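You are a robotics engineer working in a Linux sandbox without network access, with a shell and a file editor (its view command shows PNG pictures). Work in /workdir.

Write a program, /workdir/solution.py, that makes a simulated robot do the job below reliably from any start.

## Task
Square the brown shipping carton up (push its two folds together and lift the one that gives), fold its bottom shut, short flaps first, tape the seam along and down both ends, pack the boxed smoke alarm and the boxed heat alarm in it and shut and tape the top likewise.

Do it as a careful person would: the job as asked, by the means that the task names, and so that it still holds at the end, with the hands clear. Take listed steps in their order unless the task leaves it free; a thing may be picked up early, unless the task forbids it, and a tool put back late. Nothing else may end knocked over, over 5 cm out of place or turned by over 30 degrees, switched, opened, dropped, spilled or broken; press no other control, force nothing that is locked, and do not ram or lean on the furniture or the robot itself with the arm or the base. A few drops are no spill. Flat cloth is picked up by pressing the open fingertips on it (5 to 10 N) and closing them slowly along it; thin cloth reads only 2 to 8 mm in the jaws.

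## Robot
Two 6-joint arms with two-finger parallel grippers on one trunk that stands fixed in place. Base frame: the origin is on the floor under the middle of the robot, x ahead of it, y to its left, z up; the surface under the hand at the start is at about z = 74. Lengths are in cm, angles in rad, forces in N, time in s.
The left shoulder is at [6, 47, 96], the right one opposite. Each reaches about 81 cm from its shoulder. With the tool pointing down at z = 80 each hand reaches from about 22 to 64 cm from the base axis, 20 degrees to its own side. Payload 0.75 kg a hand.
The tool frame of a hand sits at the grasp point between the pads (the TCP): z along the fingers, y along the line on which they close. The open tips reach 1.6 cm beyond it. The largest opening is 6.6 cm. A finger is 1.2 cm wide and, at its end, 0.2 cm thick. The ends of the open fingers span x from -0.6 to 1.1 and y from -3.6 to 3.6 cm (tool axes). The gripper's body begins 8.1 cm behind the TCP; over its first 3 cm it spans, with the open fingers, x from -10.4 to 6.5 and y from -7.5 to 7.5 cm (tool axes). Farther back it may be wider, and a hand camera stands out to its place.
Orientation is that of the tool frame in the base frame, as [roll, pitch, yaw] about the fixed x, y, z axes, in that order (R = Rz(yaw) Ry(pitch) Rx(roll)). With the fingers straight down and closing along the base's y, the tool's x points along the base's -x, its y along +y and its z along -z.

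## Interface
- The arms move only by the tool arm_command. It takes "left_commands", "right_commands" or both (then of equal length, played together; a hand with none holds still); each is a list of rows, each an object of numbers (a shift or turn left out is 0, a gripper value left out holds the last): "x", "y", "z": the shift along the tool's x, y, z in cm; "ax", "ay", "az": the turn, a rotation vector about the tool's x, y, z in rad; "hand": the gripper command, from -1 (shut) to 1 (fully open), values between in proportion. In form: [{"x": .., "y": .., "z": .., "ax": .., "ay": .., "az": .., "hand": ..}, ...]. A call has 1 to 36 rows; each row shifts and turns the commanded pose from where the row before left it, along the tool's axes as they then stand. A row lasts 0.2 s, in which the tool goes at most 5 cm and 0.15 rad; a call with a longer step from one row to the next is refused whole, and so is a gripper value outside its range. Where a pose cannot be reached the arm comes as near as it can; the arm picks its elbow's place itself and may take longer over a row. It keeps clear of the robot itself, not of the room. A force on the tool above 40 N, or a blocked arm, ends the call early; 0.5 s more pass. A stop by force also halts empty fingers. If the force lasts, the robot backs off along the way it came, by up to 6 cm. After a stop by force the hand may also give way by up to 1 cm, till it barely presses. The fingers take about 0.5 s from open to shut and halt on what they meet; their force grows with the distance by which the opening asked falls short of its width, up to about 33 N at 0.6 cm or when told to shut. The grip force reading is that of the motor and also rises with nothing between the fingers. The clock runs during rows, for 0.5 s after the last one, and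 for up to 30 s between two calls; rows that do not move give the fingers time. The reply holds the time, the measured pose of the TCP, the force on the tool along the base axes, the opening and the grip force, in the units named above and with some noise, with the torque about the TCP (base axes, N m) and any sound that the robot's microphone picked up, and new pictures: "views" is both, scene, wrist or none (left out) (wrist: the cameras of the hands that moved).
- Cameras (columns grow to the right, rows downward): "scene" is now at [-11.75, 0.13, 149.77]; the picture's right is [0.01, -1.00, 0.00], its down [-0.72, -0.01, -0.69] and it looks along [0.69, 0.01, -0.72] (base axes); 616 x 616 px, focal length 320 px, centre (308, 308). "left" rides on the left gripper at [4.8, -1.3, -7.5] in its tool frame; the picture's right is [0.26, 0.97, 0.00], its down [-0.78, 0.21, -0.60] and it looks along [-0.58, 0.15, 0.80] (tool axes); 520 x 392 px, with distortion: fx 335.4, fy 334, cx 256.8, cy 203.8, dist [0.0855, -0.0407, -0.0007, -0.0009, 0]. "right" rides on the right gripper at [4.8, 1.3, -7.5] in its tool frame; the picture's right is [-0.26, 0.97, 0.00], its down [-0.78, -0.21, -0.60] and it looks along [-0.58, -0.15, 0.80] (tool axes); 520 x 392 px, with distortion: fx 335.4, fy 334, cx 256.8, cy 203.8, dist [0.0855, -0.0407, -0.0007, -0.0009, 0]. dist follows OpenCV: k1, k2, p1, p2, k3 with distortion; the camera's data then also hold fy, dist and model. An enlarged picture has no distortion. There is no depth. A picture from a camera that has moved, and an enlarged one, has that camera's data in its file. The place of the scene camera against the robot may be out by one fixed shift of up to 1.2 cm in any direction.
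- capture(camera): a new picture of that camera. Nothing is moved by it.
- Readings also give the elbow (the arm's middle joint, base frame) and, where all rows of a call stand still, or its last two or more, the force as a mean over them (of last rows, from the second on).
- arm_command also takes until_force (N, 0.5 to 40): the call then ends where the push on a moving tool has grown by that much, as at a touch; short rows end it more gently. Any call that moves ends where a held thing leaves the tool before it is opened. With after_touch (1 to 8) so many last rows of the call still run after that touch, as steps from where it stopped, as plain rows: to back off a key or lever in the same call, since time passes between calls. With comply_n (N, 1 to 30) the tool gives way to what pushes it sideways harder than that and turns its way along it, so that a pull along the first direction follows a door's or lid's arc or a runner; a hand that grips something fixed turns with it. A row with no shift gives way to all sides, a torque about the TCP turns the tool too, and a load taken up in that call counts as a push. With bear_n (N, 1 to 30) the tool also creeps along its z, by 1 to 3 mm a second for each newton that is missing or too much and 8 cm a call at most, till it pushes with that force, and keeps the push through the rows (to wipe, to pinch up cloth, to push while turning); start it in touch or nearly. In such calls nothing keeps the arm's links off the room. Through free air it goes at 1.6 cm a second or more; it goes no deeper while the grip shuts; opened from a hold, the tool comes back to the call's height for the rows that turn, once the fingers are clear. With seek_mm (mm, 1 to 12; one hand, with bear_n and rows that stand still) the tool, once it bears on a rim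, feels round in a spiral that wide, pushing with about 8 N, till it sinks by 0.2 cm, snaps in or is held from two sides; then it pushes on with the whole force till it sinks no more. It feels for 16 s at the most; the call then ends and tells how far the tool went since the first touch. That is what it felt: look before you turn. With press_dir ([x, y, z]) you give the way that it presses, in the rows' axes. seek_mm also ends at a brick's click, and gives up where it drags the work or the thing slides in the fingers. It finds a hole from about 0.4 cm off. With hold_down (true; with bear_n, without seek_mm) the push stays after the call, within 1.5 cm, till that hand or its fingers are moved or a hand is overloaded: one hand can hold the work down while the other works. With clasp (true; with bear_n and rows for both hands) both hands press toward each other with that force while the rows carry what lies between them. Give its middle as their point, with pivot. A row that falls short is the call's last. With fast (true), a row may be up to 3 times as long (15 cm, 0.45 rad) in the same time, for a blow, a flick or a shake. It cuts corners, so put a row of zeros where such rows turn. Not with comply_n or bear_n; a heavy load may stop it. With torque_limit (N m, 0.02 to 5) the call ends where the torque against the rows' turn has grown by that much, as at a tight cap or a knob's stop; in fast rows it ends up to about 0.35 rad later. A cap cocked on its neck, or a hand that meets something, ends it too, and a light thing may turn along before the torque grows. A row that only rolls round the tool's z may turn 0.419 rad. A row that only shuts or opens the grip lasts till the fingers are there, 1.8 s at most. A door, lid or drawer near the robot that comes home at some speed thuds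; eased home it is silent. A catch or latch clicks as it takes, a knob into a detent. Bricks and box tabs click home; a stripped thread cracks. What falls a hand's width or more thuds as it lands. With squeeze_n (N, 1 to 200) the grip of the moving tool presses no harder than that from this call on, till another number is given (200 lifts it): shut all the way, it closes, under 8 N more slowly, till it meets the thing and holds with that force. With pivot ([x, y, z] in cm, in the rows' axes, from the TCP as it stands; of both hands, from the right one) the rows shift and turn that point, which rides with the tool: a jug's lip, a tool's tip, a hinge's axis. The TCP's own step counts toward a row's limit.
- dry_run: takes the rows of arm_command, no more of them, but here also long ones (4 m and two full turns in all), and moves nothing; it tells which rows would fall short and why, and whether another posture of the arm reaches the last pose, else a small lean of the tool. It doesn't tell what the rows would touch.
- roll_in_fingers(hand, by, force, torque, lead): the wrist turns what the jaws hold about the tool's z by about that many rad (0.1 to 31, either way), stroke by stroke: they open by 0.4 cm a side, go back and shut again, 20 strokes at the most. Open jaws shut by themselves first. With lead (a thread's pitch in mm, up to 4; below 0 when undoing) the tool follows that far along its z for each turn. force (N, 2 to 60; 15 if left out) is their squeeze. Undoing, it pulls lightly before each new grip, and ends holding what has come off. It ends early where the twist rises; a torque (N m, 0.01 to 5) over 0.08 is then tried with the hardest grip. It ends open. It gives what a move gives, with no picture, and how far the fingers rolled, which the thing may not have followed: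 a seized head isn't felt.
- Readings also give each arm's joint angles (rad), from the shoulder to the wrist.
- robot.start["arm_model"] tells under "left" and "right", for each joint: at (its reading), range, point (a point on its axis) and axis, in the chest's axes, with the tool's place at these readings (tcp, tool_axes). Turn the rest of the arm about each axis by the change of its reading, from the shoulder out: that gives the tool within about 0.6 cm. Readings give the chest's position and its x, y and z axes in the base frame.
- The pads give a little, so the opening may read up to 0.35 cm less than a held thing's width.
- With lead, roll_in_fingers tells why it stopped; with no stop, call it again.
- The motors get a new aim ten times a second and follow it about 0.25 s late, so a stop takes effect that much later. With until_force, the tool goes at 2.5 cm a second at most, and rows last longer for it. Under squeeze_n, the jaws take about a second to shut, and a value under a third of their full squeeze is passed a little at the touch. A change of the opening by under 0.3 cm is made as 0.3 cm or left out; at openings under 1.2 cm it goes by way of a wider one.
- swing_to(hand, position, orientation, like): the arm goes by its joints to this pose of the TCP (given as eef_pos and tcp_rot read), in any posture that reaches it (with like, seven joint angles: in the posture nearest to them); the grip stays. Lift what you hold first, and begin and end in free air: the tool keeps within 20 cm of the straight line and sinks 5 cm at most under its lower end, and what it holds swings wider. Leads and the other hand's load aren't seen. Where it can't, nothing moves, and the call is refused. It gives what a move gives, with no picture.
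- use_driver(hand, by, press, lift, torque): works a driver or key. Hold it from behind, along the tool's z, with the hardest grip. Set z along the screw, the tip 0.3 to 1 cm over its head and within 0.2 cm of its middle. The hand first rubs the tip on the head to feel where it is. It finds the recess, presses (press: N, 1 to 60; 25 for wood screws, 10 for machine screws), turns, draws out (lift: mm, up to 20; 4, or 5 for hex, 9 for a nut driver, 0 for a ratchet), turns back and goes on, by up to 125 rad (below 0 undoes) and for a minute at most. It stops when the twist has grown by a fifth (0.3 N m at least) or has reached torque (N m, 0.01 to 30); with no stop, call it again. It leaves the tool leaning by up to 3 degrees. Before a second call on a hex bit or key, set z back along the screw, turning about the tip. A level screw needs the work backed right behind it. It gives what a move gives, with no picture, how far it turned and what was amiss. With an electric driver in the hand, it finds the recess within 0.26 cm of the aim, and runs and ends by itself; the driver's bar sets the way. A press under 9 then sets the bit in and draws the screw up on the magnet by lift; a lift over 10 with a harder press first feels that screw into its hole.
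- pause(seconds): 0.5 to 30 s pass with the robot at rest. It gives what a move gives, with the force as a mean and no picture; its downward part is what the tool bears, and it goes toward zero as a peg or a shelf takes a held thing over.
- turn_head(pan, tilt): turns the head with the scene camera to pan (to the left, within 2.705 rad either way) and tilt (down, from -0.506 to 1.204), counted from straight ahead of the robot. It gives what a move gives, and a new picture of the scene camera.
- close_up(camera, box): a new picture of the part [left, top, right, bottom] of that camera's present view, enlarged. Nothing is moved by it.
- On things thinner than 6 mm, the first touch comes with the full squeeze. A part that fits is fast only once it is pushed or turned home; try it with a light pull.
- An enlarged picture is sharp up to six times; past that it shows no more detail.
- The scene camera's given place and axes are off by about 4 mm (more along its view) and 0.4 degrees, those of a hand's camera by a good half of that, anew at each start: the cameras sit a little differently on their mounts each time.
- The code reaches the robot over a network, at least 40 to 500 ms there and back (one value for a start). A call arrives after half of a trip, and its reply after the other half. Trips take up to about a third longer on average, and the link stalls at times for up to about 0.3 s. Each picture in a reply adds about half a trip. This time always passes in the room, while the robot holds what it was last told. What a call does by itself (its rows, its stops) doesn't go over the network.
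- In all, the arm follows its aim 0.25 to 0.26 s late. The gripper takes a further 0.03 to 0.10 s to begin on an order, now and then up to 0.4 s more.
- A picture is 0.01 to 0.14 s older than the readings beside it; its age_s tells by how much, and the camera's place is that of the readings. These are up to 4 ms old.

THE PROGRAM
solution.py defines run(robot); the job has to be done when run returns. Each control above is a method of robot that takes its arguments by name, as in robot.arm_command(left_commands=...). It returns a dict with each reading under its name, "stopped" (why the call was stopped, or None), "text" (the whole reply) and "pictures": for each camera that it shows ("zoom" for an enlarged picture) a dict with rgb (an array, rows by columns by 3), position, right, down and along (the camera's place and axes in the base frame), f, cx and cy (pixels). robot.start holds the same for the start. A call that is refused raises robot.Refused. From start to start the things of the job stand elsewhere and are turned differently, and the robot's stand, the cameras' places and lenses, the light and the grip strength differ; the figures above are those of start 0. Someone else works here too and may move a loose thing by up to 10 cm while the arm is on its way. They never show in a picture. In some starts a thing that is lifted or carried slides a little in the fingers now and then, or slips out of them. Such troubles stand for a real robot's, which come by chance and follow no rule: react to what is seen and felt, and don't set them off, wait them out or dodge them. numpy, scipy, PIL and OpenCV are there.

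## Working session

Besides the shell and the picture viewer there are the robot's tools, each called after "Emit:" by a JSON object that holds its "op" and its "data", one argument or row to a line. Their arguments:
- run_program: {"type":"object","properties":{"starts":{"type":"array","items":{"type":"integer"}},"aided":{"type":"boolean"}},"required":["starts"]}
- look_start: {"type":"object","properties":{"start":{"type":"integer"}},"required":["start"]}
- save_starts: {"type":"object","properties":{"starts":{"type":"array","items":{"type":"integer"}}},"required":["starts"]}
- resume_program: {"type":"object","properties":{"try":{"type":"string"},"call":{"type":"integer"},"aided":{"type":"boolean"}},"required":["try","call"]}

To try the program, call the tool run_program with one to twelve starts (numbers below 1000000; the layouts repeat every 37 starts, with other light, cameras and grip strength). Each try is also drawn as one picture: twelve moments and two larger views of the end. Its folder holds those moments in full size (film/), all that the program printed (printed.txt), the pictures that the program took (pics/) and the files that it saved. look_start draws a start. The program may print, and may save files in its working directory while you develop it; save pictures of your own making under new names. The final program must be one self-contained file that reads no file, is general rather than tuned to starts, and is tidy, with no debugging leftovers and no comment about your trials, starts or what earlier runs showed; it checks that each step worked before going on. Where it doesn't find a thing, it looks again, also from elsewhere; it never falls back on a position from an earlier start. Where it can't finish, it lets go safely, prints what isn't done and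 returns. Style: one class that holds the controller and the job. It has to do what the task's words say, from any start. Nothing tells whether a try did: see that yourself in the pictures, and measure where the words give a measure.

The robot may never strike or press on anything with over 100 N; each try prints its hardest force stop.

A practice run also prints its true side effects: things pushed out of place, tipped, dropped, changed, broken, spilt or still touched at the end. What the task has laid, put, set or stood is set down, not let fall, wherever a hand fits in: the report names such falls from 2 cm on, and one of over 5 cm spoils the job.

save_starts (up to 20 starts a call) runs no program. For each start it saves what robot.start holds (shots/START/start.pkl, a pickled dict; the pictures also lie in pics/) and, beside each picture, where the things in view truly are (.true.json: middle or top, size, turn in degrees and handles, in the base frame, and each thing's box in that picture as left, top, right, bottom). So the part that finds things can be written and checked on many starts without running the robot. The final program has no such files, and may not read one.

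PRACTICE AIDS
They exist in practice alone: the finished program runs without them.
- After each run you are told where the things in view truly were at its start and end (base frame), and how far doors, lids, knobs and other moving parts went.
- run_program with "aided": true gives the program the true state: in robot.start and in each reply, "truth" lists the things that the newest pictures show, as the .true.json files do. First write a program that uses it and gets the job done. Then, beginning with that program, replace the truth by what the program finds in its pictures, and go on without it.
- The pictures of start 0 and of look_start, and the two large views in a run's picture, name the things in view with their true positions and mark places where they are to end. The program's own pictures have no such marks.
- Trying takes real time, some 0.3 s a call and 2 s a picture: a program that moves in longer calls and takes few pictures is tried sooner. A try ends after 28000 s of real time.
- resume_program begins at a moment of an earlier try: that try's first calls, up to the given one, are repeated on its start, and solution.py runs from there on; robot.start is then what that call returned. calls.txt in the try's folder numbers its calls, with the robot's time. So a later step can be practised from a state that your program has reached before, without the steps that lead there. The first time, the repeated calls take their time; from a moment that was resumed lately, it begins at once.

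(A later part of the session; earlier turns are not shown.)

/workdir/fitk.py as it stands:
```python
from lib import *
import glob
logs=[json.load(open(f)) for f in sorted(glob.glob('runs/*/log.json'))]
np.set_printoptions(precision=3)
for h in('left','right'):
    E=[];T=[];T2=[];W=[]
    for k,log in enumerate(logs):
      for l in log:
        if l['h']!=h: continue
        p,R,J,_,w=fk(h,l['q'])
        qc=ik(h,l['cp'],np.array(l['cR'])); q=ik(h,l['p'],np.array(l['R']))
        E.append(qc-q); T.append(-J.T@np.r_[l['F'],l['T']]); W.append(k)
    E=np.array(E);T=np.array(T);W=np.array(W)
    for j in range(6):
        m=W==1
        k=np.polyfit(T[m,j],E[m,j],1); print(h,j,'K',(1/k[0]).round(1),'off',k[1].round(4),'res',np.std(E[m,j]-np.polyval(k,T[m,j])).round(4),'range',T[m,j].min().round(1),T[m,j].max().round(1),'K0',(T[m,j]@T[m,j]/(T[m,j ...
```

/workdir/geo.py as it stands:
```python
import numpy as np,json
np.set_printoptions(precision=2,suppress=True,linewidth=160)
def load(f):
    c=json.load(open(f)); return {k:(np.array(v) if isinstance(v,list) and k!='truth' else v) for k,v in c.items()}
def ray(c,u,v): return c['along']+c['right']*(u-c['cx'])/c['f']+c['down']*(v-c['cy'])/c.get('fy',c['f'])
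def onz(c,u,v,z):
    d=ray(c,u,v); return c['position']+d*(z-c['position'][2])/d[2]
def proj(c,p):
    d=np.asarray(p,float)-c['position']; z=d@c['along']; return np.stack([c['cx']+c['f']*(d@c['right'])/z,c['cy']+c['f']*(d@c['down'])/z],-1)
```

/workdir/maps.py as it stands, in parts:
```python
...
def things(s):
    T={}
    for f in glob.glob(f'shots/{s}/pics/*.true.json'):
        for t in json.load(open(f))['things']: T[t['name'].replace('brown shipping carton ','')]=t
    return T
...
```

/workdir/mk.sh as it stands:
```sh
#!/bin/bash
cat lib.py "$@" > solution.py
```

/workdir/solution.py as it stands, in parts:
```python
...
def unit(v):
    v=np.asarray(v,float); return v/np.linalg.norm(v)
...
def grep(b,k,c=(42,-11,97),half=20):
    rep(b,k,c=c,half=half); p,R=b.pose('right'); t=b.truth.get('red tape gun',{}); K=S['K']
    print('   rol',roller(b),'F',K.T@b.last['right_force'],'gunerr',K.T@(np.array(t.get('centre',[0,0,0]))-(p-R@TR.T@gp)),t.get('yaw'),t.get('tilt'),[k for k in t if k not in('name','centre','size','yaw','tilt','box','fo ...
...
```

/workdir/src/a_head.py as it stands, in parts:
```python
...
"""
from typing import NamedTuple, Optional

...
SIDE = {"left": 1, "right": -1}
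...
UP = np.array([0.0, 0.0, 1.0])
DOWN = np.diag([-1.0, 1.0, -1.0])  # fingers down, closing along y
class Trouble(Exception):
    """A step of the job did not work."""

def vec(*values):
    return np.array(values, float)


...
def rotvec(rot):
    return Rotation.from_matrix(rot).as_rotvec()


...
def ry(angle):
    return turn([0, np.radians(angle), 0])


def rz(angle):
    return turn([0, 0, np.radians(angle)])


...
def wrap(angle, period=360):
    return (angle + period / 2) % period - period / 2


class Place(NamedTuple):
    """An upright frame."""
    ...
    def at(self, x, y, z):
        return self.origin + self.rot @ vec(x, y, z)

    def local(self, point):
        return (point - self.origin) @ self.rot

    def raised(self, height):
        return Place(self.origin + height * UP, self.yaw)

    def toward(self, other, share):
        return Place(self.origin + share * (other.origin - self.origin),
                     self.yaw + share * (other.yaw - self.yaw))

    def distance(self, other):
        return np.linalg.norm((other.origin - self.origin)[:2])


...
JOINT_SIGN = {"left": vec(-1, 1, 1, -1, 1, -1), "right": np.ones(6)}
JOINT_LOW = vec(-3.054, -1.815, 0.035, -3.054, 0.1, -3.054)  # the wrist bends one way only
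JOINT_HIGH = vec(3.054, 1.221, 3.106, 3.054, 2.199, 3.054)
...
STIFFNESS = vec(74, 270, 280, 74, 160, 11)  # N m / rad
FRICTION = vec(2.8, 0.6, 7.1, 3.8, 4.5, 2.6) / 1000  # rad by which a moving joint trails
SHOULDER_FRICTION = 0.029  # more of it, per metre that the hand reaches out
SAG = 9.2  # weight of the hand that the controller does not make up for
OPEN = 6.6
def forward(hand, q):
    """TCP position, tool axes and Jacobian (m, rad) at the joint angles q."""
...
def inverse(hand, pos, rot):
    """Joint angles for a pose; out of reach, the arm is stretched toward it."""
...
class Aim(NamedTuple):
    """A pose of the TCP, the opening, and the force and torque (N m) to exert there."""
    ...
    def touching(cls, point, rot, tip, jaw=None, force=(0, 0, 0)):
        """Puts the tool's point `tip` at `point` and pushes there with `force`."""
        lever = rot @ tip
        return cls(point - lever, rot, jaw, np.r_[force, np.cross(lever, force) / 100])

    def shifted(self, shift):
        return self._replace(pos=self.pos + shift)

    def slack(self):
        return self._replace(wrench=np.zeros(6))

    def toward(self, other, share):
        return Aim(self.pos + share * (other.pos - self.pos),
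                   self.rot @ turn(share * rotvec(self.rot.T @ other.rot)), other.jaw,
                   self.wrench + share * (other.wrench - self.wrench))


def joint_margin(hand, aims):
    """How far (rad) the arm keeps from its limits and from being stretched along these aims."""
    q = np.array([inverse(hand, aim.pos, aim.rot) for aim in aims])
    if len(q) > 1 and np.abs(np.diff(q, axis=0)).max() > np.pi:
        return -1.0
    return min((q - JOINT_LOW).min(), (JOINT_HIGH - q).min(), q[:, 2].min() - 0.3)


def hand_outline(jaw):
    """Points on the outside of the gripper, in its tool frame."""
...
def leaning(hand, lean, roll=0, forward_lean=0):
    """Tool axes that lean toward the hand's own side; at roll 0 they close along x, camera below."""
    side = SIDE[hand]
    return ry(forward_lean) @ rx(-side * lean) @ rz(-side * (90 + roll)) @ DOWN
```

```bash
cd /workdir && cat > src/c_motion.py <<'E'
# ---------------------------------------------------------------------------- the things

TABLE, DECK = 74.0, 83.3  # the deck is the plate that carries the arms
BOARD = 0.35
LENGTH, WIDTH, HEIGHT, FLAP = 24.0, 17.0, 12.6, 8.6  # of the carton, inside
END, FLANK = LENGTH / 2 + BOARD, WIDTH / 2 + BOARD  # outer faces, from its middle
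FLAT = LENGTH + WIDTH
TUBE = HEIGHT + 2 * FLAP - 0.2
HINGES = {"bottom": TABLE + 20.85, "top": TABLE + 12.43}  # of the short flaps, with that end up
BOX = vec(10.4, 5.2, 10.4)
BOX_WEIGHT, GUN_WEIGHT = 1.7, 4.0
BOXES = ("smoke alarm", "heat alarm")

# The gun's frame: x from the handle to the roller, z along the roller; it travels toward -y.
GUN_LEVEL = TABLE + 2.9
GUN_GRIP, GUN_ROLLER = vec(-4.2, -1.69, -0.2), vec(14.3, -5.15, 0.1)
GUN_TAKEN = ry(-45) @ DOWN @ rz(180)  # the tool's axes as it takes the gun ...
GUN_CARRIED = ry(-50) @ DOWN @ rz(180)  # ... and once the gun has sagged against the palm

TIP = vec(0, 0, 1.6)
UPPER_CORNER, LOWER_CORNER = vec(-0.6, 0, 1.6), vec(0.6, 0, 1.6)  # of a leaning hand's tips


def clearance(points, place, size):
    """Distance of points from a cuboid that stands on `place`."""
    outside = np.abs(place.local(points) - size[2] / 2 * UP) - size / 2
    return (np.linalg.norm(np.maximum(outside, 0), axis=1) + np.minimum(outside.max(axis=1), 0)).min()


class CartonPacker:
    """The controller of both arms, and the job."""

    def __init__(self, robot):
        self.robot = robot
        self.reply = robot.start
        self.aim, self.commanded, self.loaded, self.heading, self.trim = {}, {}, {}, {}, {}
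        self.jaw = {hand: None for hand in SIDE}
        self.camera_shift = np.zeros(3)
        self.camera_turn = np.eye(3)
        self.carton = None
        self.gun_rest = None
        for hand in SIDE:
            self.restart_from(hand, self.measured(hand))

    # ------------------------------------------------------------------------ motion

    def measured(self, hand):
        rot = Rotation.from_euler("xyz", self.reply[hand + "_tcp_rot"]).as_matrix()
        return Aim(np.array(self.reply[hand + "_eef_pos"], float), rot)

    def tool_point(self, hand, tip):
        pose = self.measured(hand)
        return pose.pos + pose.rot @ tip

    def opening(self, hand):
        return self.reply[hand + "_gripper_width"]

    def restart_from(self, hand, pose):
        self.aim[hand] = self.commanded[hand] = pose
        self.loaded[hand] = inverse(hand, pose.pos, pose.rot)
        self.heading[hand], self.trim[hand] = np.zeros(6), np.zeros(6)

    def command_for(self, hand, aim):
        """The pose to command so that the soft, sticky joints come to rest at the aim."""
        q = inverse(hand, aim.pos, aim.rot)
        pos, rot, jacobian = forward(hand, q)
        if np.linalg.norm(pos - aim.pos) > 1.5:
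            raise Trouble(f"the {hand} hand cannot reach {aim.pos.round()}")
        lever = jacobian.T @ np.r_[UP, np.cross(-0.1 * rot[:, 2], UP)]
        loaded = q + (jacobian.T @ aim.wrench + SAG * lever) / STIFFNESS
        self.heading[hand] = np.clip(self.heading[hand] + (loaded - self.loaded[hand]) / 0.002, -1, 1)
        self.loaded[hand] = loaded
        friction = FRICTION + SHOULDER_FRICTION * abs(lever[1]) * np.eye(6)[1]
        q = loaded + friction * self.heading[hand] + self.trim[hand]
        low = JOINT_LOW + vec(0, 0, 0.22, 0, -0.1, 0)
        return Aim(*forward(hand, np.clip(q, low + 0.01, JOINT_HIGH - 0.01))[:2], aim.jaw)

    def play(self, steps, **options):
        """Runs one row per aim; `steps` has a list of equal length for each moving hand."""
        hands = list(steps)
        poses = [[self.commanded[hand] for hand in hands]]
        for aims in zip(*steps.values()):
            before, after = poses[-1], [self.command_for(hand, aim) for hand, aim in zip(hands, aims)]
            parts = max(a.steps_to(b, 4.9, 0.145) for a, b in zip(before, after))
            poses += [[a.toward(b, (i + 1) / parts) for a, b in zip(before, after)] for i in range(parts)]
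        for first in range(0, len(poses) - 1, 36):
            chunk = poses[first:first + 37]
            rows = {hand + "_commands": [self.row(hand, a[i], b[i]) for a, b in zip(chunk, chunk[1:])]
                    for i, hand in enumerate(hands)}
            self.reply = self.robot.arm_command(**rows, **options)
            if self.reply["stopped"] or "out of reach" in self.reply["text"]:
                for hand in SIDE if self.reply["stopped"] else hands:
                    self.restart_from(hand, self.measured(hand))
                    self.jaw[hand] = None
                raise Stopped(self.reply["stopped"] or "a pose was out of reach")
            self.commanded.update(zip(hands, chunk[-1]))
        self.aim.update({hand: aims[-1] for hand, aims in steps.items()})

    def row(self, hand, before, after):
        values = np.r_[(after.pos - before.pos) @ before.rot, rotvec(before.rot.T @ after.rot)]
        row = dict(zip(("x", "y", "z", "ax", "ay", "az"), values.tolist()))
        if after.jaw is not None and after.jaw != self.jaw[hand]:
            self.jaw[hand] = after.jaw
            row["hand"] = 2 * after.jaw / OPEN - 1
        return row

    def move(self, speed=3.0, **ways):
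        """Takes hands in straight lines, side by side, through an aim or a list of aims each."""
        ways = {hand: [self.aim[hand]] + (way if isinstance(way, list) else [way]) for hand, way in ways.items()}
        steps = {hand: [] for hand in ways}
        for leg in range(1, min(map(len, ways.values()))):
            count = max(way[leg - 1].steps_to(way[leg], speed, 0.04 + 0.03 * speed) for way in ways.values())
            for hand, way in ways.items():
                steps[hand] += [way[leg - 1].toward(way[leg], (i + 1) / count) for i in range(count)]
        self.play(steps)

    def move_both(self, pairs, speed=3.0):
        self.move(speed, **{hand: [pair[hand] for pair in pairs] for hand in pairs[0]})

    def travel(self, **goals):
        """Takes hands by their joints to far poses, never lower than the line from start to goal."""
        ends = {hand: [inverse(hand, aim.pos, aim.rot) for aim in (self.aim[hand], goal)]
                for hand, goal in goals.items()}
        count = 2 + int(max((np.abs(b - a) * vec(15, 13, 11, 8, 8, 7.5)).max() for a, b in ends.values()))
        outline, shares, steps = hand_outline(OPEN), np.linspace(0, 1, count + 1), {}
        for hand, (start, end) in ends.items():
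            poses = [forward(hand, start + share * (end - start))[:2] for share in shares]
            lows = np.array([pos[2] + (outline @ rot[2]).min() for pos, rot in poses])
            lifts = np.maximum(lows[0] + shares * (lows[-1] - lows[0]) - lows, 0)
            steps[hand] = [self.aim[hand].toward(goals[hand], share)._replace(pos=pos + lift * UP, rot=rot)
                           for share, (pos, rot), lift in zip(shares, poses, lifts)][1:]
        self.play(steps)

    def settle(self, *hands, tolerance=0.15, tries=3):
        """Trims the commands until hands in free air read what they are aimed at."""
        for _ in range(tries):
            off = [hand for hand in hands if np.linalg.norm(self.measured(hand).pos - self.aim[hand].pos) > tolerance]
            if not off:
                return
            for hand in off:
                aim, pose = self.aim[hand], self.measured(hand)
                error = inverse(hand, aim.pos, aim.rot) - inverse(hand, pose.pos, pose.rot)
                self.trim[hand] = np.clip(self.trim[hand] + 0.8 * error, -0.04, 0.04)
                self.heading[hand] = np.where(np.abs(error) > 0.0015, np.sign(error), self.heading[hand])
            self.play({hand: [self.aim[hand]] for hand in off})

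    def grip(self, **jaws):
        for hand, jaw in jaws.items():
            self.aim[hand] = self.aim[hand]._replace(jaw=jaw)
        self.play({hand: [self.aim[hand]] * 3 for hand in jaws})

    def lift(self, height, *hands):
        """Takes the push off and then raises hands straight up from where they are."""
        relaxed = {hand: self.aim[hand].slack()._replace(pos=self.measured(hand).pos) for hand in hands}
        self.move(2.0, **{hand: [aim, aim.shifted(height * UP)] for hand, aim in relaxed.items()})

    def anchor(self, hand):
        """Gives a hand in free air a commanded pose that is known exactly."""
        pose = self.measured(hand).shifted(UP)
        joints = np.insert(inverse(hand, pose.pos, pose.rot) * JOINT_SIGN[hand], 2, 0)
        self.reply = self.robot.swing_to(hand=hand, position=pose.pos.tolist(), like=joints.tolist(),
                                         orientation=Rotation.from_matrix(pose.rot).as_euler("xyz").tolist())
        self.restart_from(hand, pose)

    def go_home(self, *hands):
        for hand in hands:
            self.trim[hand] = np.zeros(6)
        self.travel(**{hand: Aim(vec(30, SIDE[hand] * 40, 112), leaning(hand, 20, -60)) for hand in hands})

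E
python3 - <<'E'
s=open('/workdir/src/a_head.py').read()
s=s.replace('''def vec(*values):''','''class Stopped(Trouble):
    """The robot ended a move early."""


def vec(*values):''')
s=s.replace('''                   self.wrench + share * (other.wrench - self.wrench))
''','''                   self.wrench + share * (other.wrench - self.wrench))

    def steps_to(self, other, shift, angle):
        """How many rows it takes to the other aim, with the push changing gently, too."""
        return max(1, int(np.ceil(max(np.linalg.norm(other.pos - self.pos) / shift,
                                      np.linalg.norm(rotvec(self.rot.T @ other.rot)) / angle,
                                      np.linalg.norm((other.wrench - self.wrench)[:3]) / 4))))
''')
s=s.replace("from typing import","from itertools import product\nfrom typing import")
open('/workdir/src/a_head.py','w').write(s)
E
grep -n "lever" fitk.py | head; cat runs/051_start15/calls.txt | head -8; python3 - <<'E'
import json,numpy as np,sys
sys.path.insert(0,'/workdir')
from geo import *
c=load('/workdir/runs/051_start15/d0.json'); print(c['position'])
for u,v in((202,297),(186,297),(200,179),(200,316)): print(onz(c,u*1.54,v*1.54,83.3))
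E
```

```text
1 2.1 s swing_to
2 3.9 s swing_to
3 5.5 s turn_head
4 6.1 s capture
5 7.8 s turn_head
6 8.4 s capture
7 10.8 s swing_to
8 12.3 s arm_command
[-14.63   0.01 146.78]
[-19.38  -0.56  83.3 ]
[-19.39   3.97  83.3 ]
[17.95  0.05 83.3 ]
[-24.1   0.   83.3]
```

```bash
cd /workdir && cat > src/e_job.py <<'E'
    # ------------------------------------------------------------------------ the boxes

    def plan_grasp(self, box, others):
        """The hand and tool axes that take a standing box most easily."""
        outline, best = hand_outline(OPEN), None
        for hand, yaw, lean, tilt in product(SIDE, (0, 180), range(-50, 51, 10), (0, -8, 8)):
            rot = rz(box.yaw + yaw) @ rx(tilt) @ ry(lean) @ DOWN
            grasp = Aim(box.at(0, 0, BOX[2] - 1.8), rot)
            margin = joint_margin(hand, [grasp, grasp.shifted(13 * UP)])
            points = grasp.pos + outline @ rot.T
            room = min([clearance(points, other, BOX) for other in others] + [points[:, 2].min() - TABLE])
            beyond = points[points[:, 2] < TABLE + 28, 0].max() - max(box.origin[0] + 4, 54)
            cost = (abs(lean) + 4 * abs(tilt) + 4 * max(beyond, 0) + 40 * max(1.5 - room, 0)
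                    + 100 * max(0.4 - margin, 0))
            if margin > 0.1 and (best is None or cost < best[0]):
                best = cost, hand, rot
        if best is None:
            raise Trouble("a box is out of reach")
        return best[1:]

    def take_box(self, name, box, hand, rot):
        """Grips the box; false if it is no longer there or was missed."""
        grasp = Aim(box.at(0, 0, BOX[2] - 1.8), rot, OPEN)
        self.travel(**{hand: grasp.shifted(13 * UP)})
        self.move(**{hand: grasp.shifted(6 * UP)})
        self.settle(hand)
        if self.find_box(name, box).distance(box) < 0.7:
            self.move(1.0, **{hand: grasp})
            self.grip(**{hand: 0})
            if self.holds_box(hand):
                return True
            self.grip(**{hand: OPEN})
        self.move(**{hand: grasp.shifted(13 * UP)})
        return False

    def holds_box(self, hand):
        return abs(self.opening(hand) - BOX[1] + 0.2) < 0.6

    @staticmethod
    def carrying(place, held, height=0):
        """The aim that has a box, gripped with the axes `held`, that high over the place."""
        return Aim(place.at(0, 0, BOX[2] - 1.8 + height), place.rot @ held, 0, np.r_[BOX_WEIGHT * UP, 0, 0, 0])

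    def set_down(self, hand, place, held):
        self.move(1.0, **{hand: self.carrying(place, held, 1.0)})
        self.settle(hand)
        self.move(0.5, **{hand: self.carrying(place, held, -0.3).slack()})
        self.grip(**{hand: OPEN})
        self.move(2.0, **{hand: self.aim[hand].shifted(14 * UP)})

    def park_boxes(self):
        """Stands both boxes on the deck, out of the way of the work on the carton."""
        slots = [vec(-2, 0, DECK), vec(9, 0, DECK)]
        for _ in range(6):
            boxes = {name: self.find_box(name) for name in BOXES}
            waiting = sorted((box.origin[0], name) for name, box in boxes.items() if box.origin[2] < DECK - 1)
            if not waiting:
                return
            name = waiting[0][1]
            box = boxes.pop(name)
            hand, rot = self.plan_grasp(box, boxes.values())
            if self.take_box(name, box, hand, rot):
                held = box.rot.T @ rot
                free = max(slots, key=lambda slot: min(np.linalg.norm(slot - other.origin) for other in boxes.values()))
                slot = max((Place(free, yaw) for yaw in (90, -90)),
                           key=lambda place: joint_margin(hand, [self.carrying(place, held, h) for h in (0, 14)]))
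                self.move(2.0, **{hand: self.carrying(box, held, 12)})
                self.travel(**{hand: self.carrying(slot, held, 3)})
                if self.holds_box(hand):
                    self.set_down(hand, slot, held)
            self.go_home(hand)
        raise Trouble("the boxes could not be set aside")

    def pack_box(self, name, along, lean):
        """Stands a box in the carton, that far along the seam from its middle."""
        held = leaning("right", lean)
        for _ in range(4):
            self.carton = self.find_carton("top", shut=False)
            box = self.find_box(name)
            box = Place(box.origin, wrap(box.yaw - 90, 180))
            if self.take_box(name, box, "right", box.rot @ held):
                middle, place = (Place(np.r_[self.carton.at(0, y, 0)[:2], TABLE + 2 * BOARD], self.carton.yaw)
                                 for y in (0, along))
                self.move(2.0, right=self.carrying(box, held, 15))
                self.travel(right=self.carrying(middle, held, 23.5))
                if self.holds_box("right"):
                    self.move(1.5, right=[self.carrying(middle, held, 14), self.carrying(place, held, 12)])
                    self.settle("right")
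                    self.set_down("right", place, held)
                    self.move(right=self.aim["right"].shifted(vec(0, -6, 6)))
                    self.go_home("right")
                    return
            self.go_home("right")
        raise Trouble(f"the {name} could not be packed")

    def pack(self):
        for name, along, lean in zip(sorted(BOXES, key=lambda name: -self.find_box(name).origin[0]), (5.7, -5.7), (20, 0)):
            self.pack_box(name, along, lean)

    # ------------------------------------------------------------------------ squaring up

    def lay_out(self):
        """Slides the flat carton to where both hands get at its folds."""
        self.gun_rest = self.find_gun()
        goal = Place(vec(38, max(-12, self.gun_rest.origin[1] + 37.5), TABLE), 0)
        for _ in range(6):
            flat = self.find_flat()
            if flat.distance(goal) < 2 and abs(flat.yaw) < 5:
                return
            hand = "right" if flat.origin[1] < 0 else "left"
            drag = 4 * unit(goal.origin - flat.origin + 0.01)

            def pressing(place, height=0.0, force=np.zeros(3)):
                return Aim.touching(place.at(-2, -1, 2 * BOARD + height), place.rot @ leaning(hand, 30),
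                                    LOWER_CORNER, OPEN, force)

            self.travel(**{hand: pressing(flat, 14)})
            self.move(**{hand: pressing(flat, 3)})
            if self.find_flat(flat).distance(flat) < 2:
                self.move(1.0, **{hand: [pressing(flat), pressing(flat, 0, -12 * UP)]})
                self.move(1.2, **{hand: [pressing(flat.toward(goal, share), 0, drag - 12 * UP)
                                         for share in np.linspace(0, 1, 5)]})
            self.lift(16, hand)
            self.go_home(hand)
        raise Trouble("the flat carton could not be laid out")

    @staticmethod
    def at_fold(hand, fold, across, height, force=(0, 0, 0), lean=27):
        """Shut fingertips that far from the left fold and over the table."""
        return Aim.touching(fold.at(0, -across, height), fold.rot @ leaning(hand, lean), UPPER_CORNER, 0,
                            fold.rot @ vec(*force))

    def break_open(self, rise):
        """Pushes the folds together and lifts the right one; the tip meets it `rise` over the table."""
        flat = self.find_flat()
        fold = Place(flat.at(0, FLAT / 2, 0), flat.yaw)
        corner = 1.2 * sin(27)  # the upper corner of a tip that rests on the table

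        def both(left, right):
            return {"left": self.at_fold("left", fold, *left), "right": self.at_fold("right", fold, *right)}

        self.travel(**both((-1, 16), (FLAT + 1.5, 16)))
        self.move(**both((-1, 3), (FLAT + 1.5, 3)))
        self.settle(*SIDE)
        if self.find_flat(flat).distance(flat) > 0.7:
            return None
        self.move(0.6, **both((-1, corner, (0, 0, -6)), (FLAT + 1.5, corner - 0.3, (0, 0, -4))))
        stop = fold.local(self.tool_point("left", UPPER_CORNER))
        level = fold.local(self.tool_point("right", UPPER_CORNER))[2] - corner
        self.move(0.6, right=self.at_fold("right", fold, FLAT + 1.5, level + rise))
        self.settle("right", tolerance=0.08, tries=4)
        folded = FLAT - stop[1]
        self.move(0.6, right=self.at_fold("right", fold, folded, level + rise, (0, 2, 0)))
        self.note("at fold", stop, level, fold.local(self.tool_point("right", UPPER_CORNER)))
        self.move(**both((-stop[1], stop[2], (0, -10, -6)), (folded - 0.5, level + rise, (0, 18, 0))))
        self.move(0.4, right=self.at_fold("right", fold, folded - 0.6, level + 3.2, (0, 18, 0)))
        self.note("lifted", fold.local(self.tool_point("left", UPPER_CORNER)), fold.local(self.tool_point("right", UPPER_CORNER)))
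        fold = Place(fold.at(0, stop[1], 0), fold.yaw)

        def swung(angle, radius, push=0):
            return both((0, stop[2], (0, -push / 2, -5)),
                        (LENGTH + radius * cos(angle), level + BOARD + radius * sin(angle), (0, push, 0),
                         min(45, 20 + 0.7 * angle)))

        self.move_both([swung(20, 17, 8), swung(35, 16.5), swung(50, 16.3)], 1.0)
        self.note("swung", fold.local(self.tool_point("right", UPPER_CORNER)))
        self.move(1.5, right=[self.at_fold("right", fold, LENGTH + r * cos(a), r * sin(a), lean=45)
                              for a, r in ((40, 17.5), (25, 17.5), (12, 18.5), (16, 22))])
        return fold

    @staticmethod
    def astride(fold, angle, press=0.0, back=0.0):
        """The right jaws astride the corner that was the right fold, with the walls at that angle."""
        jaw, lean = 2.8, min(45, 90 - angle / 2)
        wall, outward = vec(cos(angle), sin(angle)), vec(sin(angle), -cos(angle))
        along, closing = vec(-sin(lean), -cos(lean)), vec(-cos(lean), sin(lean))
        corner = vec(LENGTH, BOARD) + WIDTH * wall
        face = corner + BOARD * outward
        if lean < 90 - angle:
            normal, offset = closing, closing @ face + jaw / 2
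        else:
            normal, offset = outward, outward @ (face + closing * jaw / 2)
        tips = np.linalg.solve([vec(0, 1), normal], [corner[1] + BOARD - closing[1] * jaw / 2, offset])
        across, height = tips - back * along - press * wall
        return Aim.touching(fold.at(0, -across, height), fold.rot @ rx(lean) @ DOWN, TIP, jaw)

    def bend_square(self, fold, angle):
        """Swings the walls well past upright, so that they spring back to it."""
        self.travel(right=self.astride(fold, angle, back=9))
        self.move(1.0, right=self.astride(fold, angle))
        self.move(1.5, right=[self.astride(fold, a) for a in np.linspace(angle, 65, 8)[1:]])
        self.move(left=self.at_fold("left", fold, 0, 0.6, (0, 0, -4), 44))
        self.move(1.5, right=[self.astride(fold, a, 0.2) for a in (75, 85, 92)])
        self.move(left=[self.at_fold("left", fold, *point, lean=44) for point in ((-0.3, 1), (-4, 3), (-9, 25))])
        self.go_home("left")
        self.move(1.5, right=[self.astride(fold, a, 0.4) for a in range(97, 146, 6)])
        self.move(1.5, right=[self.astride(fold, a) for a in range(138, 75, -7)] + [self.astride(fold, 75, back=10)])
        self.go_home("right")

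    def square_up(self):
        self.lay_out()
        for rise in (0.93, 0.75, 1.05, 0.85, 0.65):
            fold = self.break_open(rise)
            self.lift(12, "right")
            if fold is not None:
                fold, angle = self.find_tube(fold)
                if angle > 9:
                    self.bend_square(fold, angle)
                    fold, angle = self.find_tube(fold)
                    if abs(angle - 90) > 15:
                        raise Trouble("the carton did not stay square")
                    self.carton = Place(fold.at(0, -LENGTH / 2 - WIDTH / 2 * cos(angle), FLANK), fold.yaw)
                    return
            self.lift(16, "left")
            self.go_home(*SIDE)
            self.lay_out()
        raise Trouble("the carton did not open")

    # ------------------------------------------------------------------------ turning the carton

    def tumble(self, start, goal, pitches, jaw):
        """Clasps the end walls at `start`, pitches the carton about the seam's line and sets it at `goal`."""
        def clasp(place, pitch, gap=0.0, push=0.0):
            return {hand: Aim.touching(place.at(0, side * (END + gap), 0), place.rot @ ry(pitch) @ leaning(hand, 75, 180),
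                                       UPPER_CORNER, jaw, place.rot @ vec(0, -side * push, 0.04 * push))
                    for hand, side in SIDE.items()}

        first, last = pitches
        aloft = Place(np.r_[goal.origin[:2], TABLE + 19.5], goal.yaw)
        self.travel(**clasp(start.raised(16), first, 5))
        self.move(2.0, **clasp(start, first, 3))
        self.settle(*SIDE)
        self.move_both([clasp(start, first), clasp(start, first, 0, 12), clasp(start.raised(3), first, 0, 12)], 1.0)
        self.move_both([clasp(aloft, pitch, 0, 12) for pitch in np.linspace(first, last, 1 + abs(last - first) // 5)], 1.5)
        self.note("aloft")
        self.move_both([clasp(goal.raised(1), last, 0, 12), clasp(goal.raised(-0.3), last, 0, 12)], 1.0)
        self.move_both([clasp(goal, last), clasp(goal, last, 3)], 1.0)
        self.move(**clasp(goal.raised(16), last, 6))
        self.go_home(*SIDE)

    def stand_up(self):
        """Stands the lying tube on end, its bottom flaps up."""
        self.tumble(self.carton, Place(vec(38, -7, TABLE + TUBE / 2), 0), (-90, 0), OPEN)
        self.carton = Place(vec(38, -7, HINGES["bottom"]), 0)

    def turn_over(self):
        self.carton = self.find_carton("bottom", shut=True)
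        self.tumble(self.carton.raised(-8.7), Place(vec(38, -5, TABLE + 9.3), 0), (90, -90), 4.4)
        self.carton = Place(vec(38, -5, HINGES["top"]), 0)

    @staticmethod
    def across_seam(hand, carton, height=0.0, force=(0, 0, 0)):
        """Open fingertips on both long flaps, near that hand's end of the seam."""
        return Aim.touching(carton.at(0, SIDE[hand] * 8.5, 0.6 + height), carton.rot @ leaning(hand, 35),
                            LOWER_CORNER, OPEN, carton.rot @ vec(*force))

    def swivel(self, goal):
        """Slides and turns the carton under both hands, which press on its shut flaps."""
        way = np.sign(goal.yaw - self.carton.yaw)
        self.move_both([{hand: self.across_seam(hand, self.carton.toward(goal, share), 0, (-3 * way * side, 0, -6))
                         for hand, side in SIDE.items()} for share in np.linspace(0, 1, 12)], 1.5)
        self.move(**{hand: self.across_seam(hand, goal, 0, (0, 0, -6)) for hand in SIDE})
        self.carton = goal

    # ------------------------------------------------------------------------ folding

    @staticmethod
    def on_flap(hinge, angle, radius, off=0.0):
        """Distance from the carton's middle and height of a point on a flap's outer face."""
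        off += BOARD / 2
        return hinge - radius * sin(angle) + off * cos(angle), radius * cos(angle) + off * sin(angle)

    def fold_short_flaps(self, limit):
        """Folds both and leaves the right jaws wedged between them, which keeps both down."""
        carton, lane = self.carton, 4.5

        def wedge(along, height, lean=20, force=(0, 0, 0)):
            return Aim.touching(carton.at(lane, along, height), carton.rot @ rx(lean) @ DOWN, vec(0, -3.4, 1.6),
                                OPEN, carton.rot @ vec(*force))

        def pair(angle, off=0.0):
            push = 0 if off else np.interp(angle, [0, 15], [0, 3])
            left = self.on_flap(LENGTH / 2 + BOARD / 2, min(angle, 97), np.interp(angle, [0, 90], [6.3, 4.8]),
                                off + 0.7 * cos(angle) ** 2)
            right = self.on_flap(LENGTH / 2 + BOARD / 2, angle, 6.5, off + 0.1)
            return {"left": Aim.touching(carton.at(lane, *left), carton.rot @ leaning("left", 45), vec(0.4, 0, 1.6), 0,
                                         carton.rot @ vec(0, -push * cos(angle), -push * sin(angle))),
                    "right": wedge(-right[0], right[1], np.interp(angle, [0, 100], [42, 20]),
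                                   (0, push * cos(angle), -push * sin(angle)))}

        self.travel(**{hand: aim.shifted(8 * UP) for hand, aim in pair(0, 4).items()})
        self.move(**pair(0, 4))
        self.settle(*SIDE)
        self.move_both([pair(angle) for angle in np.linspace(0, limit, 16)], 1.5)
        self.note("short")
        depth = FLAP * cos(limit)
        self.move(1.0, right=[wedge(-4.2, depth, force=(0, 0, -3)), wedge(-3.1, depth - 0.6, force=(0, 0, -3)),
                              wedge(-1.9, -2.7, force=(0, 0, -5))])
        self.note("wedge")
        self.move(left=[Aim.touching(carton.at(*point), carton.rot @ leaning("left", 45), TIP)
                        for point in ((lane, 11, 4), (lane, 16, 9))])
        return [wedge(-2.6, 0), wedge(-7, 10)]

    def fold_long_flaps(self, withdrawal):
        carton = self.carton

        def near(angle, push=3.0):
            x, z = self.on_flap(WIDTH / 2 + BOARD / 2, angle, 7.2, 0.2)
            return Aim.touching(carton.at(-x, 5, BOARD + z), carton.rot @ leaning("left", 40, 0, -25), vec(0.4, 0, 1.6), 0,
                                carton.rot @ vec(push * cos(angle), 0, -push * sin(angle)))

        def far(angle, push=3.0):
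            x, z = self.on_flap(WIDTH / 2 + BOARD / 2, angle, np.interp(angle, [20, 90], [7.2, 5.3]), 0.1)
            along = np.interp(angle, [20, 90], [-4, -8.5])
            return Aim.touching(carton.at(x - OPEN / 2 - 0.1, along, BOARD + z), carton.rot @ leaning("right", 35),
                                LOWER_CORNER, OPEN, carton.rot @ vec(-push * cos(angle), 0, -push * sin(angle)))

        self.move(left=[near(-20, 0).shifted(carton.rot @ vec(0, 11, 5)), near(-20, 0)])
        self.move(1.5, left=[near(angle) for angle in range(0, 78, 7)])
        self.note("near")
        self.move(1.5, right=withdrawal)
        self.move(1.5, left=[near(84), near(90, 9)])
        self.note("near shut")
        self.travel(right=far(-20, 0).shifted(7 * UP))
        self.move(2.0, right=far(-20, 0))
        self.move(1.5, right=[far(angle) for angle in range(0, 85, 7)] + [self.across_seam("right", carton, 0, (0, 0, -10))])
        self.note("far shut")
        self.lift(6, "left")
        self.move(1.5, left=[self.across_seam("left", carton, 6), self.across_seam("left", carton),
                             self.across_seam("left", carton, 0, (0, 0, -6))])

    def fold_shut(self, end):
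        self.carton = self.find_carton(end, shut=False)
        self.fold_long_flaps(self.fold_short_flaps(103 if end == "bottom" else 96))
        self.carton = self.find_carton(end, shut=True)

    # ------------------------------------------------------------------------ taping

    def gun_aim(self, place, axes, height=0.0, jaw=0.0, weight=GUN_WEIGHT):
        """The right hand on the handle of the gun that lies at the place."""
        point = place.at(0, 0, GUN_LEVEL - TABLE + height)
        return Aim.touching(point, place.rot @ axes, -axes.T @ GUN_GRIP, jaw, weight * UP)

    def take_gun(self):
        for _ in range(4):
            self.gun_rest = self.find_gun()
            hover, grasp = (self.gun_aim(self.gun_rest, GUN_TAKEN, h, 5.5, 0) for h in (7, 0))
            self.travel(right=hover.shifted(14 * UP))
            self.move(right=hover)
            self.settle("right")
            if self.find_gun(self.gun_rest).distance(self.gun_rest) < 1:
                self.move(1.0, right=grasp)
                self.settle("right")
                self.grip(right=0)
                if self.holds_gun():
                    self.move(1.0, right=self.gun_aim(self.gun_rest, GUN_TAKEN, 6))
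                    self.move(right=self.gun_aim(self.gun_rest, GUN_TAKEN, 30))
                    return
                self.grip(right=5.5)
            self.move(right=hover.shifted(14 * UP))
            self.go_home("right")
        raise Trouble("the tape gun could not be picked up")

    def holds_gun(self):
        return 1.6 < self.opening("right") < 2.9

    def return_gun(self):
        self.travel(right=self.gun_aim(self.gun_rest, GUN_CARRIED, 30))
        self.move(right=self.gun_aim(self.gun_rest, GUN_CARRIED, 3))
        self.settle("right")
        self.move(0.5, right=self.gun_aim(self.gun_rest, GUN_CARRIED, -0.2, weight=0))
        self.grip(right=5.5)
        self.move(2.0, right=self.aim["right"].shifted(20 * UP))
        self.go_home("right")

    def rolling(self, along, height, tilt, force=(0, 0)):
        """The gun upright, tilted forward by `tilt`, its roller at that point of the seam's plane."""
        gun = self.carton.rot @ rx(-tilt) @ np.array([[0, 0, -1], [0, -1, 0], [-1, 0, 0]])
        push = self.carton.rot @ vec(0, *force)
        give = GUN_GIVE * (push @ gun[:, 1]) * gun[:, 1]
        aim = Aim.touching(self.carton.at(0, along, height) + give, gun @ GUN_CARRIED, self.roller, 0, push)
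        weight = np.r_[GUN_WEIGHT * UP, np.cross(-gun @ GUN_GRIP, GUN_WEIGHT * UP) / 100]
        return aim._replace(wrench=aim.wrench + weight)

    def roll(self, *legs, speed=0.8):
        """Rolls through the legs; returns how far the roller ends from the last one (along, height)."""
        self.move(speed, right=[self.rolling(*leg) for leg in legs])
        if not self.holds_gun():
            raise Trouble("the tape gun slipped out of the hand")
        aim = self.aim["right"]
        miss = (self.tool_point("right", self.roller) - aim.pos - aim.rot @ self.roller) @ self.carton.rot
        self.note("roll", legs[-1], miss)
        return miss[1:]

    def hold_from_side(self):
        def aim(x, y, z, push=0):
            return Aim.touching(self.carton.at(x, y, z), self.carton.rot @ rz(120) @ leaning("right", 40),
                                LOWER_CORNER, 0, -push * UP)

        self.lift(3, "left")
        self.move(left=self.aim["left"].shifted(self.carton.rot @ vec(0, 8, 6)))
        self.travel(left=aim(7, 9, 9))
        self.move(1.5, left=[aim(6, 4, 3), aim(6, 4, 0.6), aim(6, 4, 0.6, 12)])

    def lay_tape(self):
        """Up the first end wall, along the seam and down the other wall, where the blade cuts."""
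        self.roller = GUN_CARRIED.T @ (GUN_ROLLER - GUN_GRIP)
        wall, top, tail = END + 1.05, 1.6, -5.5
        start = self.rolling(-wall - 3, 3, 0)
        self.travel(right=start.shifted(vec(-3, -10, 0)))
        self.move(2.0, right=[start, self.rolling(-wall - 2, tail, -5)])
        self.settle("right")
        near = -wall + self.roll((-wall, tail, -5), (-wall, tail, -5, (8, 0)))[0]
        near += self.roll((near, tail, -5, (8, 0)), (near, -1.5, -5, (8, 0)))[0]
        for height in np.arange(0, top + 2, 0.5):
            if self.roll((near, height, -5, (8, 0)))[0] > 1:
                break
        near += wall
        top += self.roll((near - wall + 3, height, -5), (near - wall + 3, top, -5, (0, -8)))[1]
        top += self.roll((near - 3, top, -5, (1, -8)))[1]
        self.hold_from_side()
        top += self.roll((near + 5, top, 17, (1, -8)), (near + 9, top, 35, (1, -8)))[1]
        top += self.roll((near + END - 1.5, top, 50, (1, -8)))[1]
        for along in near + np.arange(END - 0.5, END + 3, 0.5):
            if self.roll((along, top, 55, (0, -8)))[1] < -0.5:
                break
        far = along + 0.3
        far += self.roll((far, top - 1.5, 58, (-4, -3)), (far, top - 2.5, 60, (-8, 0)))[0]
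        far += self.roll((far, top - 7, 60, (-8, 0)))[0]
        self.roll((far, top - 7, 28, (-5, 0)))
        self.roll((far + 1, top - 7, 35), (far + 4, top - 6, 45), (far + 5, 5, 65), speed=1.5)

    def tape(self, end):
        """Expects both hands pressing on the shut flaps."""
        self.swivel(Place(vec(37, -11, HINGES[end]), 52))
        self.move(left=self.across_seam("left", self.carton, 0, (0, 0, -12)))
        self.lift(12, "right")
        self.go_home("right")
        self.carton = self.find_carton(end, shut=True)
        self.take_gun()
        self.checkpoint("gun " + end)
        self.lay_tape()
        self.lift(14, "left")
        self.go_home("left")
        self.move(right=self.rolling(0, 8, 30))
        self.return_gun()

    def turn_back(self):
        self.carton = self.find_carton("bottom", shut=True)
        self.travel(**{hand: self.across_seam(hand, self.carton, 8) for hand in SIDE})
        self.move(1.5, **{hand: self.across_seam(hand, self.carton) for hand in SIDE})
        self.swivel(Place(vec(38, -6, HINGES["bottom"]), 0))
        self.lift(12, *SIDE)
        self.go_home(*SIDE)

    # ------------------------------------------------------------------------ the job

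    def get_ready(self):
        for hand in SIDE:
            self.anchor(hand)
        self.go_home(*SIDE)
        self.reply = self.robot.turn_head(pan=0.0, tilt=1.1)
        self.calibrate()

    def steps(self):
        return [("getting ready", self.get_ready),
                ("setting the boxes aside", self.park_boxes),
                ("squaring the carton up", self.square_up),
                ("standing the carton bottom up", self.stand_up),
                ("folding the bottom shut", lambda: self.fold_shut("bottom")),
                ("taping the bottom", lambda: self.tape("bottom")),
                ("turning the carton back", self.turn_back),
                ("turning the carton over", self.turn_over),
                ("packing the alarms", self.pack),
                ("folding the top shut", lambda: self.fold_shut("top")),
                ("taping the top", lambda: self.tape("top"))]

E
sed -i 's/^GUN_TAKEN = /GUN_GIVE = 0.2  # cm by which the roller yields to each newton, unseen by the joints\nGUN_TAKEN = /' src/c_motion.py
cat > src/d_see.py <<'E'
E
cat > src/b_vision.py <<'E'
E
cat > src/z_dev.py <<'E'

# ============================================================================ DEV
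import base64, json, pickle, time, traceback
np.set_printoptions(precision=2, suppress=True, linewidth=170)
STATE, FIRST, LAST, TRUTH, NOTES = None, 0, 99, True, True
#CONFIG


class Counting:
    def __init__(self, robot, n):
        self._r, self.n, self.start, self.Refused, self.heard = robot, n, robot.start, robot.Refused, []

    def __getattr__(self, name):
        def call(**kw):
            self.n += 1
            r = getattr(self._r, name)(**kw)
            for l in r['text'].split('\n'):
                if l.startswith('heard'): self.heard.append(l[7:])
                elif name != 'dry_run' and not l.startswith(('hardest', 'stops so', 'time', 'left_', 'right_', 'chest', 'head', 'left joints', 'right joints', 'truth')) and l.strip():
                    print('  TEXT', self.n, l[:260])
            return r
        return call


class Dev(CartonPacker):
    def snap(self, tag, centre=None, half=26):
        r = self.robot.capture(camera='scene'); cam = r['pictures']['scene']
        self.T = {t['name'].replace('brown shipping carton ', ''): t for t in r.get('truth') or []}
        if centre is not None:
            d = np.asarray(centre, float) - cam['position']; z = d @ cam['along']; k = half * cam['f'] / z
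            u, v = (np.clip(308 + cam['f'] * (d @ cam[a]) / z, k, 616 - k) for a in ('right', 'down'))
            cam = self.robot.close_up(camera='scene', box=[int(x) for x in (u - k, v - k, u + k, v + k)])['pictures']['zoom']
        name = 'g%03d_%s' % (self.robot.n, tag.replace(' ', '_'))
        cv2.imwrite(name + '.png', cam['rgb'][:, :, ::-1])
        json.dump({k: (v.tolist() if hasattr(v, 'tolist') else v) for k, v in cam.items() if k != 'rgb'} | {'truth': r.get('truth'), 'read': {k: v for k, v in self.reply.items() if k.startswith(('left', 'right'))}}, open(name + '.json', 'w'))
        return self.T

    def note(self, tag, *a):
        s = ''
        if NOTES is True or (NOTES and any(tag.startswith(n) for n in NOTES)):
            if tag != 'roll' or NOTES is not True:
                T = self.snap(tag, self.carton.origin if self.carton else (38, -10, 80)); g = lambda n, k='now': T.get(n, {}).get(k)
                s = f"| in {g('inside', 'top')} {g('inside', 'yaw')} wall {g('left wall')} B{[g(n + ' bottom flap') for n in ('left', 'right', 'front', 'back')]} T{[g(n + ' top flap') for n in ('left', 'right', 'front', 'back')]}".replace('None', '-').replace('.0,', ',').replace('.0]', ']')
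        print(self.robot.n, tag, *a, ' '.join(self.robot.heard), s); self.robot.heard.clear()

    def checkpoint(self, tag):
        st = {k: v for k, v in self.__dict__.items() if k not in ('robot', 'reply', 'T')}
        plain = lambda v: ({'_t': type(v).__name__, 'v': tuple(v)} if isinstance(v, (Aim, Place)) else {k: plain(x) for k, x in v.items()} if isinstance(v, dict) else v)
        open('cp_%03d_%s.b64' % (self.robot.n, tag.replace(' ', '_')), 'wb').write(base64.b64encode(pickle.dumps((self.robot.n, plain(st)))))
        print('==', self.robot.n, 't=%.0f' % self.reply['time'], tag)


class Truth(Dev):
    def calibrate(self): pass

    def find_box(self, name, guess=None):
        t = self.snap('box', None if guess is None else guess.origin, 14)['boxed ' + name]
        return Place(vec(*t['centre'][:2], t['foot_top_z'][0]), t['yaw'])

    def find_gun(self, guess=None):
        t = self.snap('gun', None if guess is None else guess.origin, 22).get('red tape gun')
        return Place(vec(*t['centre'][:2], TABLE), t['yaw']) if t else guess

    def find_flat(self, guess=None):
        t = self.snap('flat', (38, -12, 74), 36)['brown shipping carton']
        p = Place(vec(*t['centre'][:2], TABLE), t['yaw'] + 90)
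        return Place(p.at(0, -8.5, 0), p.yaw)

    def find_tube(self, guess):
        T = self.snap('tube', guess.at(0, -16, 8), 30); t = T['inside']
        a = T['left wall']['now'] if 'left wall' in T else 180 - T['back wall']['now']
        p = Place(vec(*t['top'][:2], TABLE), t['yaw'] + 90)
        p = Place(p.at(5.7, 12, 0), p.yaw); print('   tube', p, a)
        return p, a

    def find_carton(self, end, shut):
        t = self.snap(end + ('_shut' if shut else '_open'), self.carton.origin, 26)['inside']
        p = Place(vec(*t['top'][:2], HINGES[end]), wrap(t['yaw'] + 90 - self.carton.yaw, 180) + self.carton.yaw); print('   carton', p, t['top'][2])
        return p


def run(robot):
    n, st = pickle.loads(base64.b64decode(STATE)) if STATE else (0, {})
    job = (Truth if TRUTH else Dev)(Counting(robot, n))
    rich = lambda v: ({'Aim': Aim, 'Place': Place}[v['_t']](*v['v']) if '_t' in v else {k: rich(x) for k, x in v.items()}) if isinstance(v, dict) else v
    job.__dict__.update(rich(st))
    try:
        if 'custom' in globals(): return custom(job)
        for i, (name, step) in enumerate(job.steps()):
            if FIRST <= i <= LAST:
                job.checkpoint('%d %s' % (i, name)); step()
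        job.checkpoint('%d end' % (LAST + 1)); job.note('end')
    except Exception:
        print(traceback.format_exc()[-900:]); job.note('failed')
E
cat > build.py <<'E'
import sys,glob,re
# build.py final | build.py [first last] [cp=run:call] [truth=0] [notes=a,b] [x=file]
parts=''.join(open(f).read() for f in sorted(glob.glob('src/[a-f]_*.py')))
a=sys.argv[1:]
if a==['final']:
    parts=re.sub(r'\n *self\.(note|checkpoint)\(.*','',parts)
    open('solution.py','w').write(parts.rstrip()+'\n'); sys.exit()
o=dict(x.split('=') for x in a if '=' in x); n=[int(x) for x in a if '=' not in x]
cfg=''
if n: cfg+='FIRST,LAST=%d,%d\n'%tuple(n)
if 'cp' in o:
    r,c=o['cp'].split(':'); f=glob.glob('runs/%s*/cp_%03d_*'%(r,int(c)))[0]; print(f); cfg+='STATE=%r\n'%open(f).read()
if 'truth' in o: cfg+='TRUTH=%s\n'%o['truth']
if 'notes' in o: cfg+='NOTES=%r\n'%[x for x in o['notes'].split(',') if x]
open('solution.py','w').write(parts+open('src/z_dev.py').read().replace('#CONFIG',cfg)+(open(o['x']).read() if 'x' in o else ''))
E
cat > fake.py <<'E'
# kinematic stand-in: runs the dev program without physics, reports joint margins and clearances
import sys; exec(open('solution.py').read())
from maps import things
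class Fake:
    Refused=RuntimeError
    def __init__(s):
        s.p={'left':Aim(vec(32,72,105),DOWN),'right':Aim(vec(32,-15,106),DOWN)}; s.w={h:6.6 for h in SIDE}; s.t=0; s.start=s.rep(); s.log=[]
    def rep(s):
        r={'text':'','stopped':None,'time':s.t}
        for h in SIDE:
            a=job.aim[h] if 'job' in globals() and s.t>5 and False else s.p[h]
            r|={h+'_eef_pos':a.pos,h+'_tcp_rot':Rotation.from_matrix(a.rot).as_euler('xyz'),h+'_gripper_width':s.w[h]}
        return r
    def swing_to(s,hand,position,orientation,like): s.p[hand]=Aim(vec(*position),Rotation.from_euler('xyz',orientation).as_matrix()); return s.rep()
    def turn_head(s,**k): return s.rep()
    def arm_command(s,**k):
        s.t+=.7+.2*len(next(iter(k.values()))); return s.rep()
class J(Dev):
    def calibrate(s): pass
    def note(s,*a): pass
    def checkpoint(s,t): s.flush(); s.tag=t
    def flush(s):
        if getattr(s,'st',None): print('%-32s t=%4.0f n=%3d'%(s.tag,s.reply['time'],s.robot.n),' '.join('%s=%.2f@%s'%(k,v[0],v[1]) for k,v in s.st.items()))
        s.st={}
    def measured(s,h): return Aim(*s.aim[h][:2]) if h in s.aim else super().measured(h)
    def holds_box(s,h):
        return True
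    def holds_gun(s): return True
    def set_down(s,hand,place,held):
        super().set_down(hand,place,held); s.B[s.cur]=place
    def take_box(s,name,box,hand,rot): s.cur=name; return super().take_box(name,box,hand,rot)
    def play(s,steps,**o):
        who=[f.name+':%d'%f.lineno for f in traceback.extract_stack()[:-1] if f.name not in('move','move_both','travel','go_home','lift','roll','settle','grip')][-1]
        def rec(k,v):
            if k not in s.st or v<s.st[k][0]: s.st[k]=(v,who)
        cur=dict(s.aim)
        for aims in zip(*steps.values()):
            for h,a in zip(steps,aims):
                rec('m'+h[0],joint_margin(h,[cur[h],a])); cur[h]=a
            P={h:a.pos+hand_outline(s.jaw[h] if s.jaw[h] is not None else 6.6)@a.rot.T for h,a in cur.items()}
            rec('hh',np.linalg.norm(P['left'][:,None]-P['right'][None],axis=2).min())
            A=np.vstack([P[h][16:] for h in steps]); rec('tab',A[:,2].min()-74)
            d=A[A[:,0]<19]
            if len(d): rec('deck',d[:,2].min()-83.3)
            rec('leaf',(56+(A[:,2]-74)*.364-A[:,0])[(A[:,2]<101)&(A[:,1]<19)].min(initial=99))
        super().play(steps,**o)
    def find_box(s,name,guess=None): return s.B[name]
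    def find_gun(s,g=None): return s.G
    def find_flat(s,g=None): return s.F
    def lay_out(s):
        s.k=0; f=s.F
        def ff(g=None):
            s.k+=1
            if s.k>2: s.F=Place(vec(38,max(-12,s.G.origin[1]+37.5),TABLE),0)
            return s.F
        s.find_flat=ff; super().lay_out()
    def find_tube(s,g): s.a=86 if hasattr(s,'a') else 18; return g,s.a
    def find_carton(s,end,shut): return s.carton
for n in map(int,sys.argv[1:]):
    T=things(n); job=J(Counting(Fake(),0)); print('start',n)
    job.B={k:Place(vec(*T['boxed '+k]['centre'][:2],TABLE),T['boxed '+k]['yaw']) for k in BOXES}
    t=T.get('red tape gun',{'centre':[42.4,-53.8],'yaw':5}); job.G=Place(vec(*t['centre'][:2],TABLE),t['yaw'])
    t=T['brown shipping carton']; p=Place(vec(*t['centre'][:2],TABLE),t['yaw']+90); job.F=Place(p.at(0,-8.5,0),p.yaw)
    for i,(name,step) in enumerate(job.steps()):
        if FIRST<=i<=LAST: job.checkpoint(name); step()
    job.flush()
E
python3 build.py && python3 fake.py 15
```

```text
start 15
getting ready                    t=   4 n=  4 ml=0.48@get_ready:821 mr=0.48@get_ready:821 hh=70.66@get_ready:821 tab=33.86@get_ready:821 leaf=99.00@get_ready:821
setting the boxes aside          t=  66 n= 27 ml=-0.01@set_down:409 hh=29.87@park_boxes:428 tab=9.41@take_box:388 leaf=7.16@park_boxes:427 deck=9.11@set_down:407
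squaring the carton up           t= 133 n= 53 mr=0.38@lay_out:481 hh=21.81@bend_square:553 tab=1.20@bend_square:552 leaf=10.52@bend_square:550 ml=0.41@bend_square:552
standing the carton bottom up    t= 164 n= 62 ml=0.41@tumble:593 mr=0.43@tumble:593 hh=24.08@tumble:593 tab=1.35@tumble:591 leaf=12.63@tumble:591
folding the bottom shut          t= 200 n= 76 ml=0.27@fold_long_flaps:682 mr=0.48@fold_short_flaps:651 hh=2.24@fold_short_flaps:657 tab=20.60@fold_short_flaps:657 leaf=15.33@fold_short_flaps:654 deck=20.61@fold_long_flaps:678
taping the bottom                t= 230 n= 88 ml=0.56@swivel:620 mr=0.04@tape:797 hh=10.14@swivel:620 tab=1.43@take_gun:712 leaf=12.07@swivel:620 deck=25.19@swivel:620Traceback (most recent call last):
  File "/workdir/fake.py", line 65, in <module>
    if FIRST<=i<=LAST: job.checkpoint(name); step()
                                             ~~~~^^
  File "<string>", line 831, in <lambda>
  File "<string>", line 802, in tape
  File "<string>", line 791, in lay_tape
  File "<string>", line 747, in roll
  File "<string>", line 306, in move
  File "/workdir/fake.py", line 46, in play
    super().play(steps,**o)
    ~~~~~~~~~~~~^^^^^^^^^^^
  File "<string>", line 274, in play
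  File "<string>", line 259, in command_for
Trouble: the right hand cannot reach [  9.  11. 111.]
```

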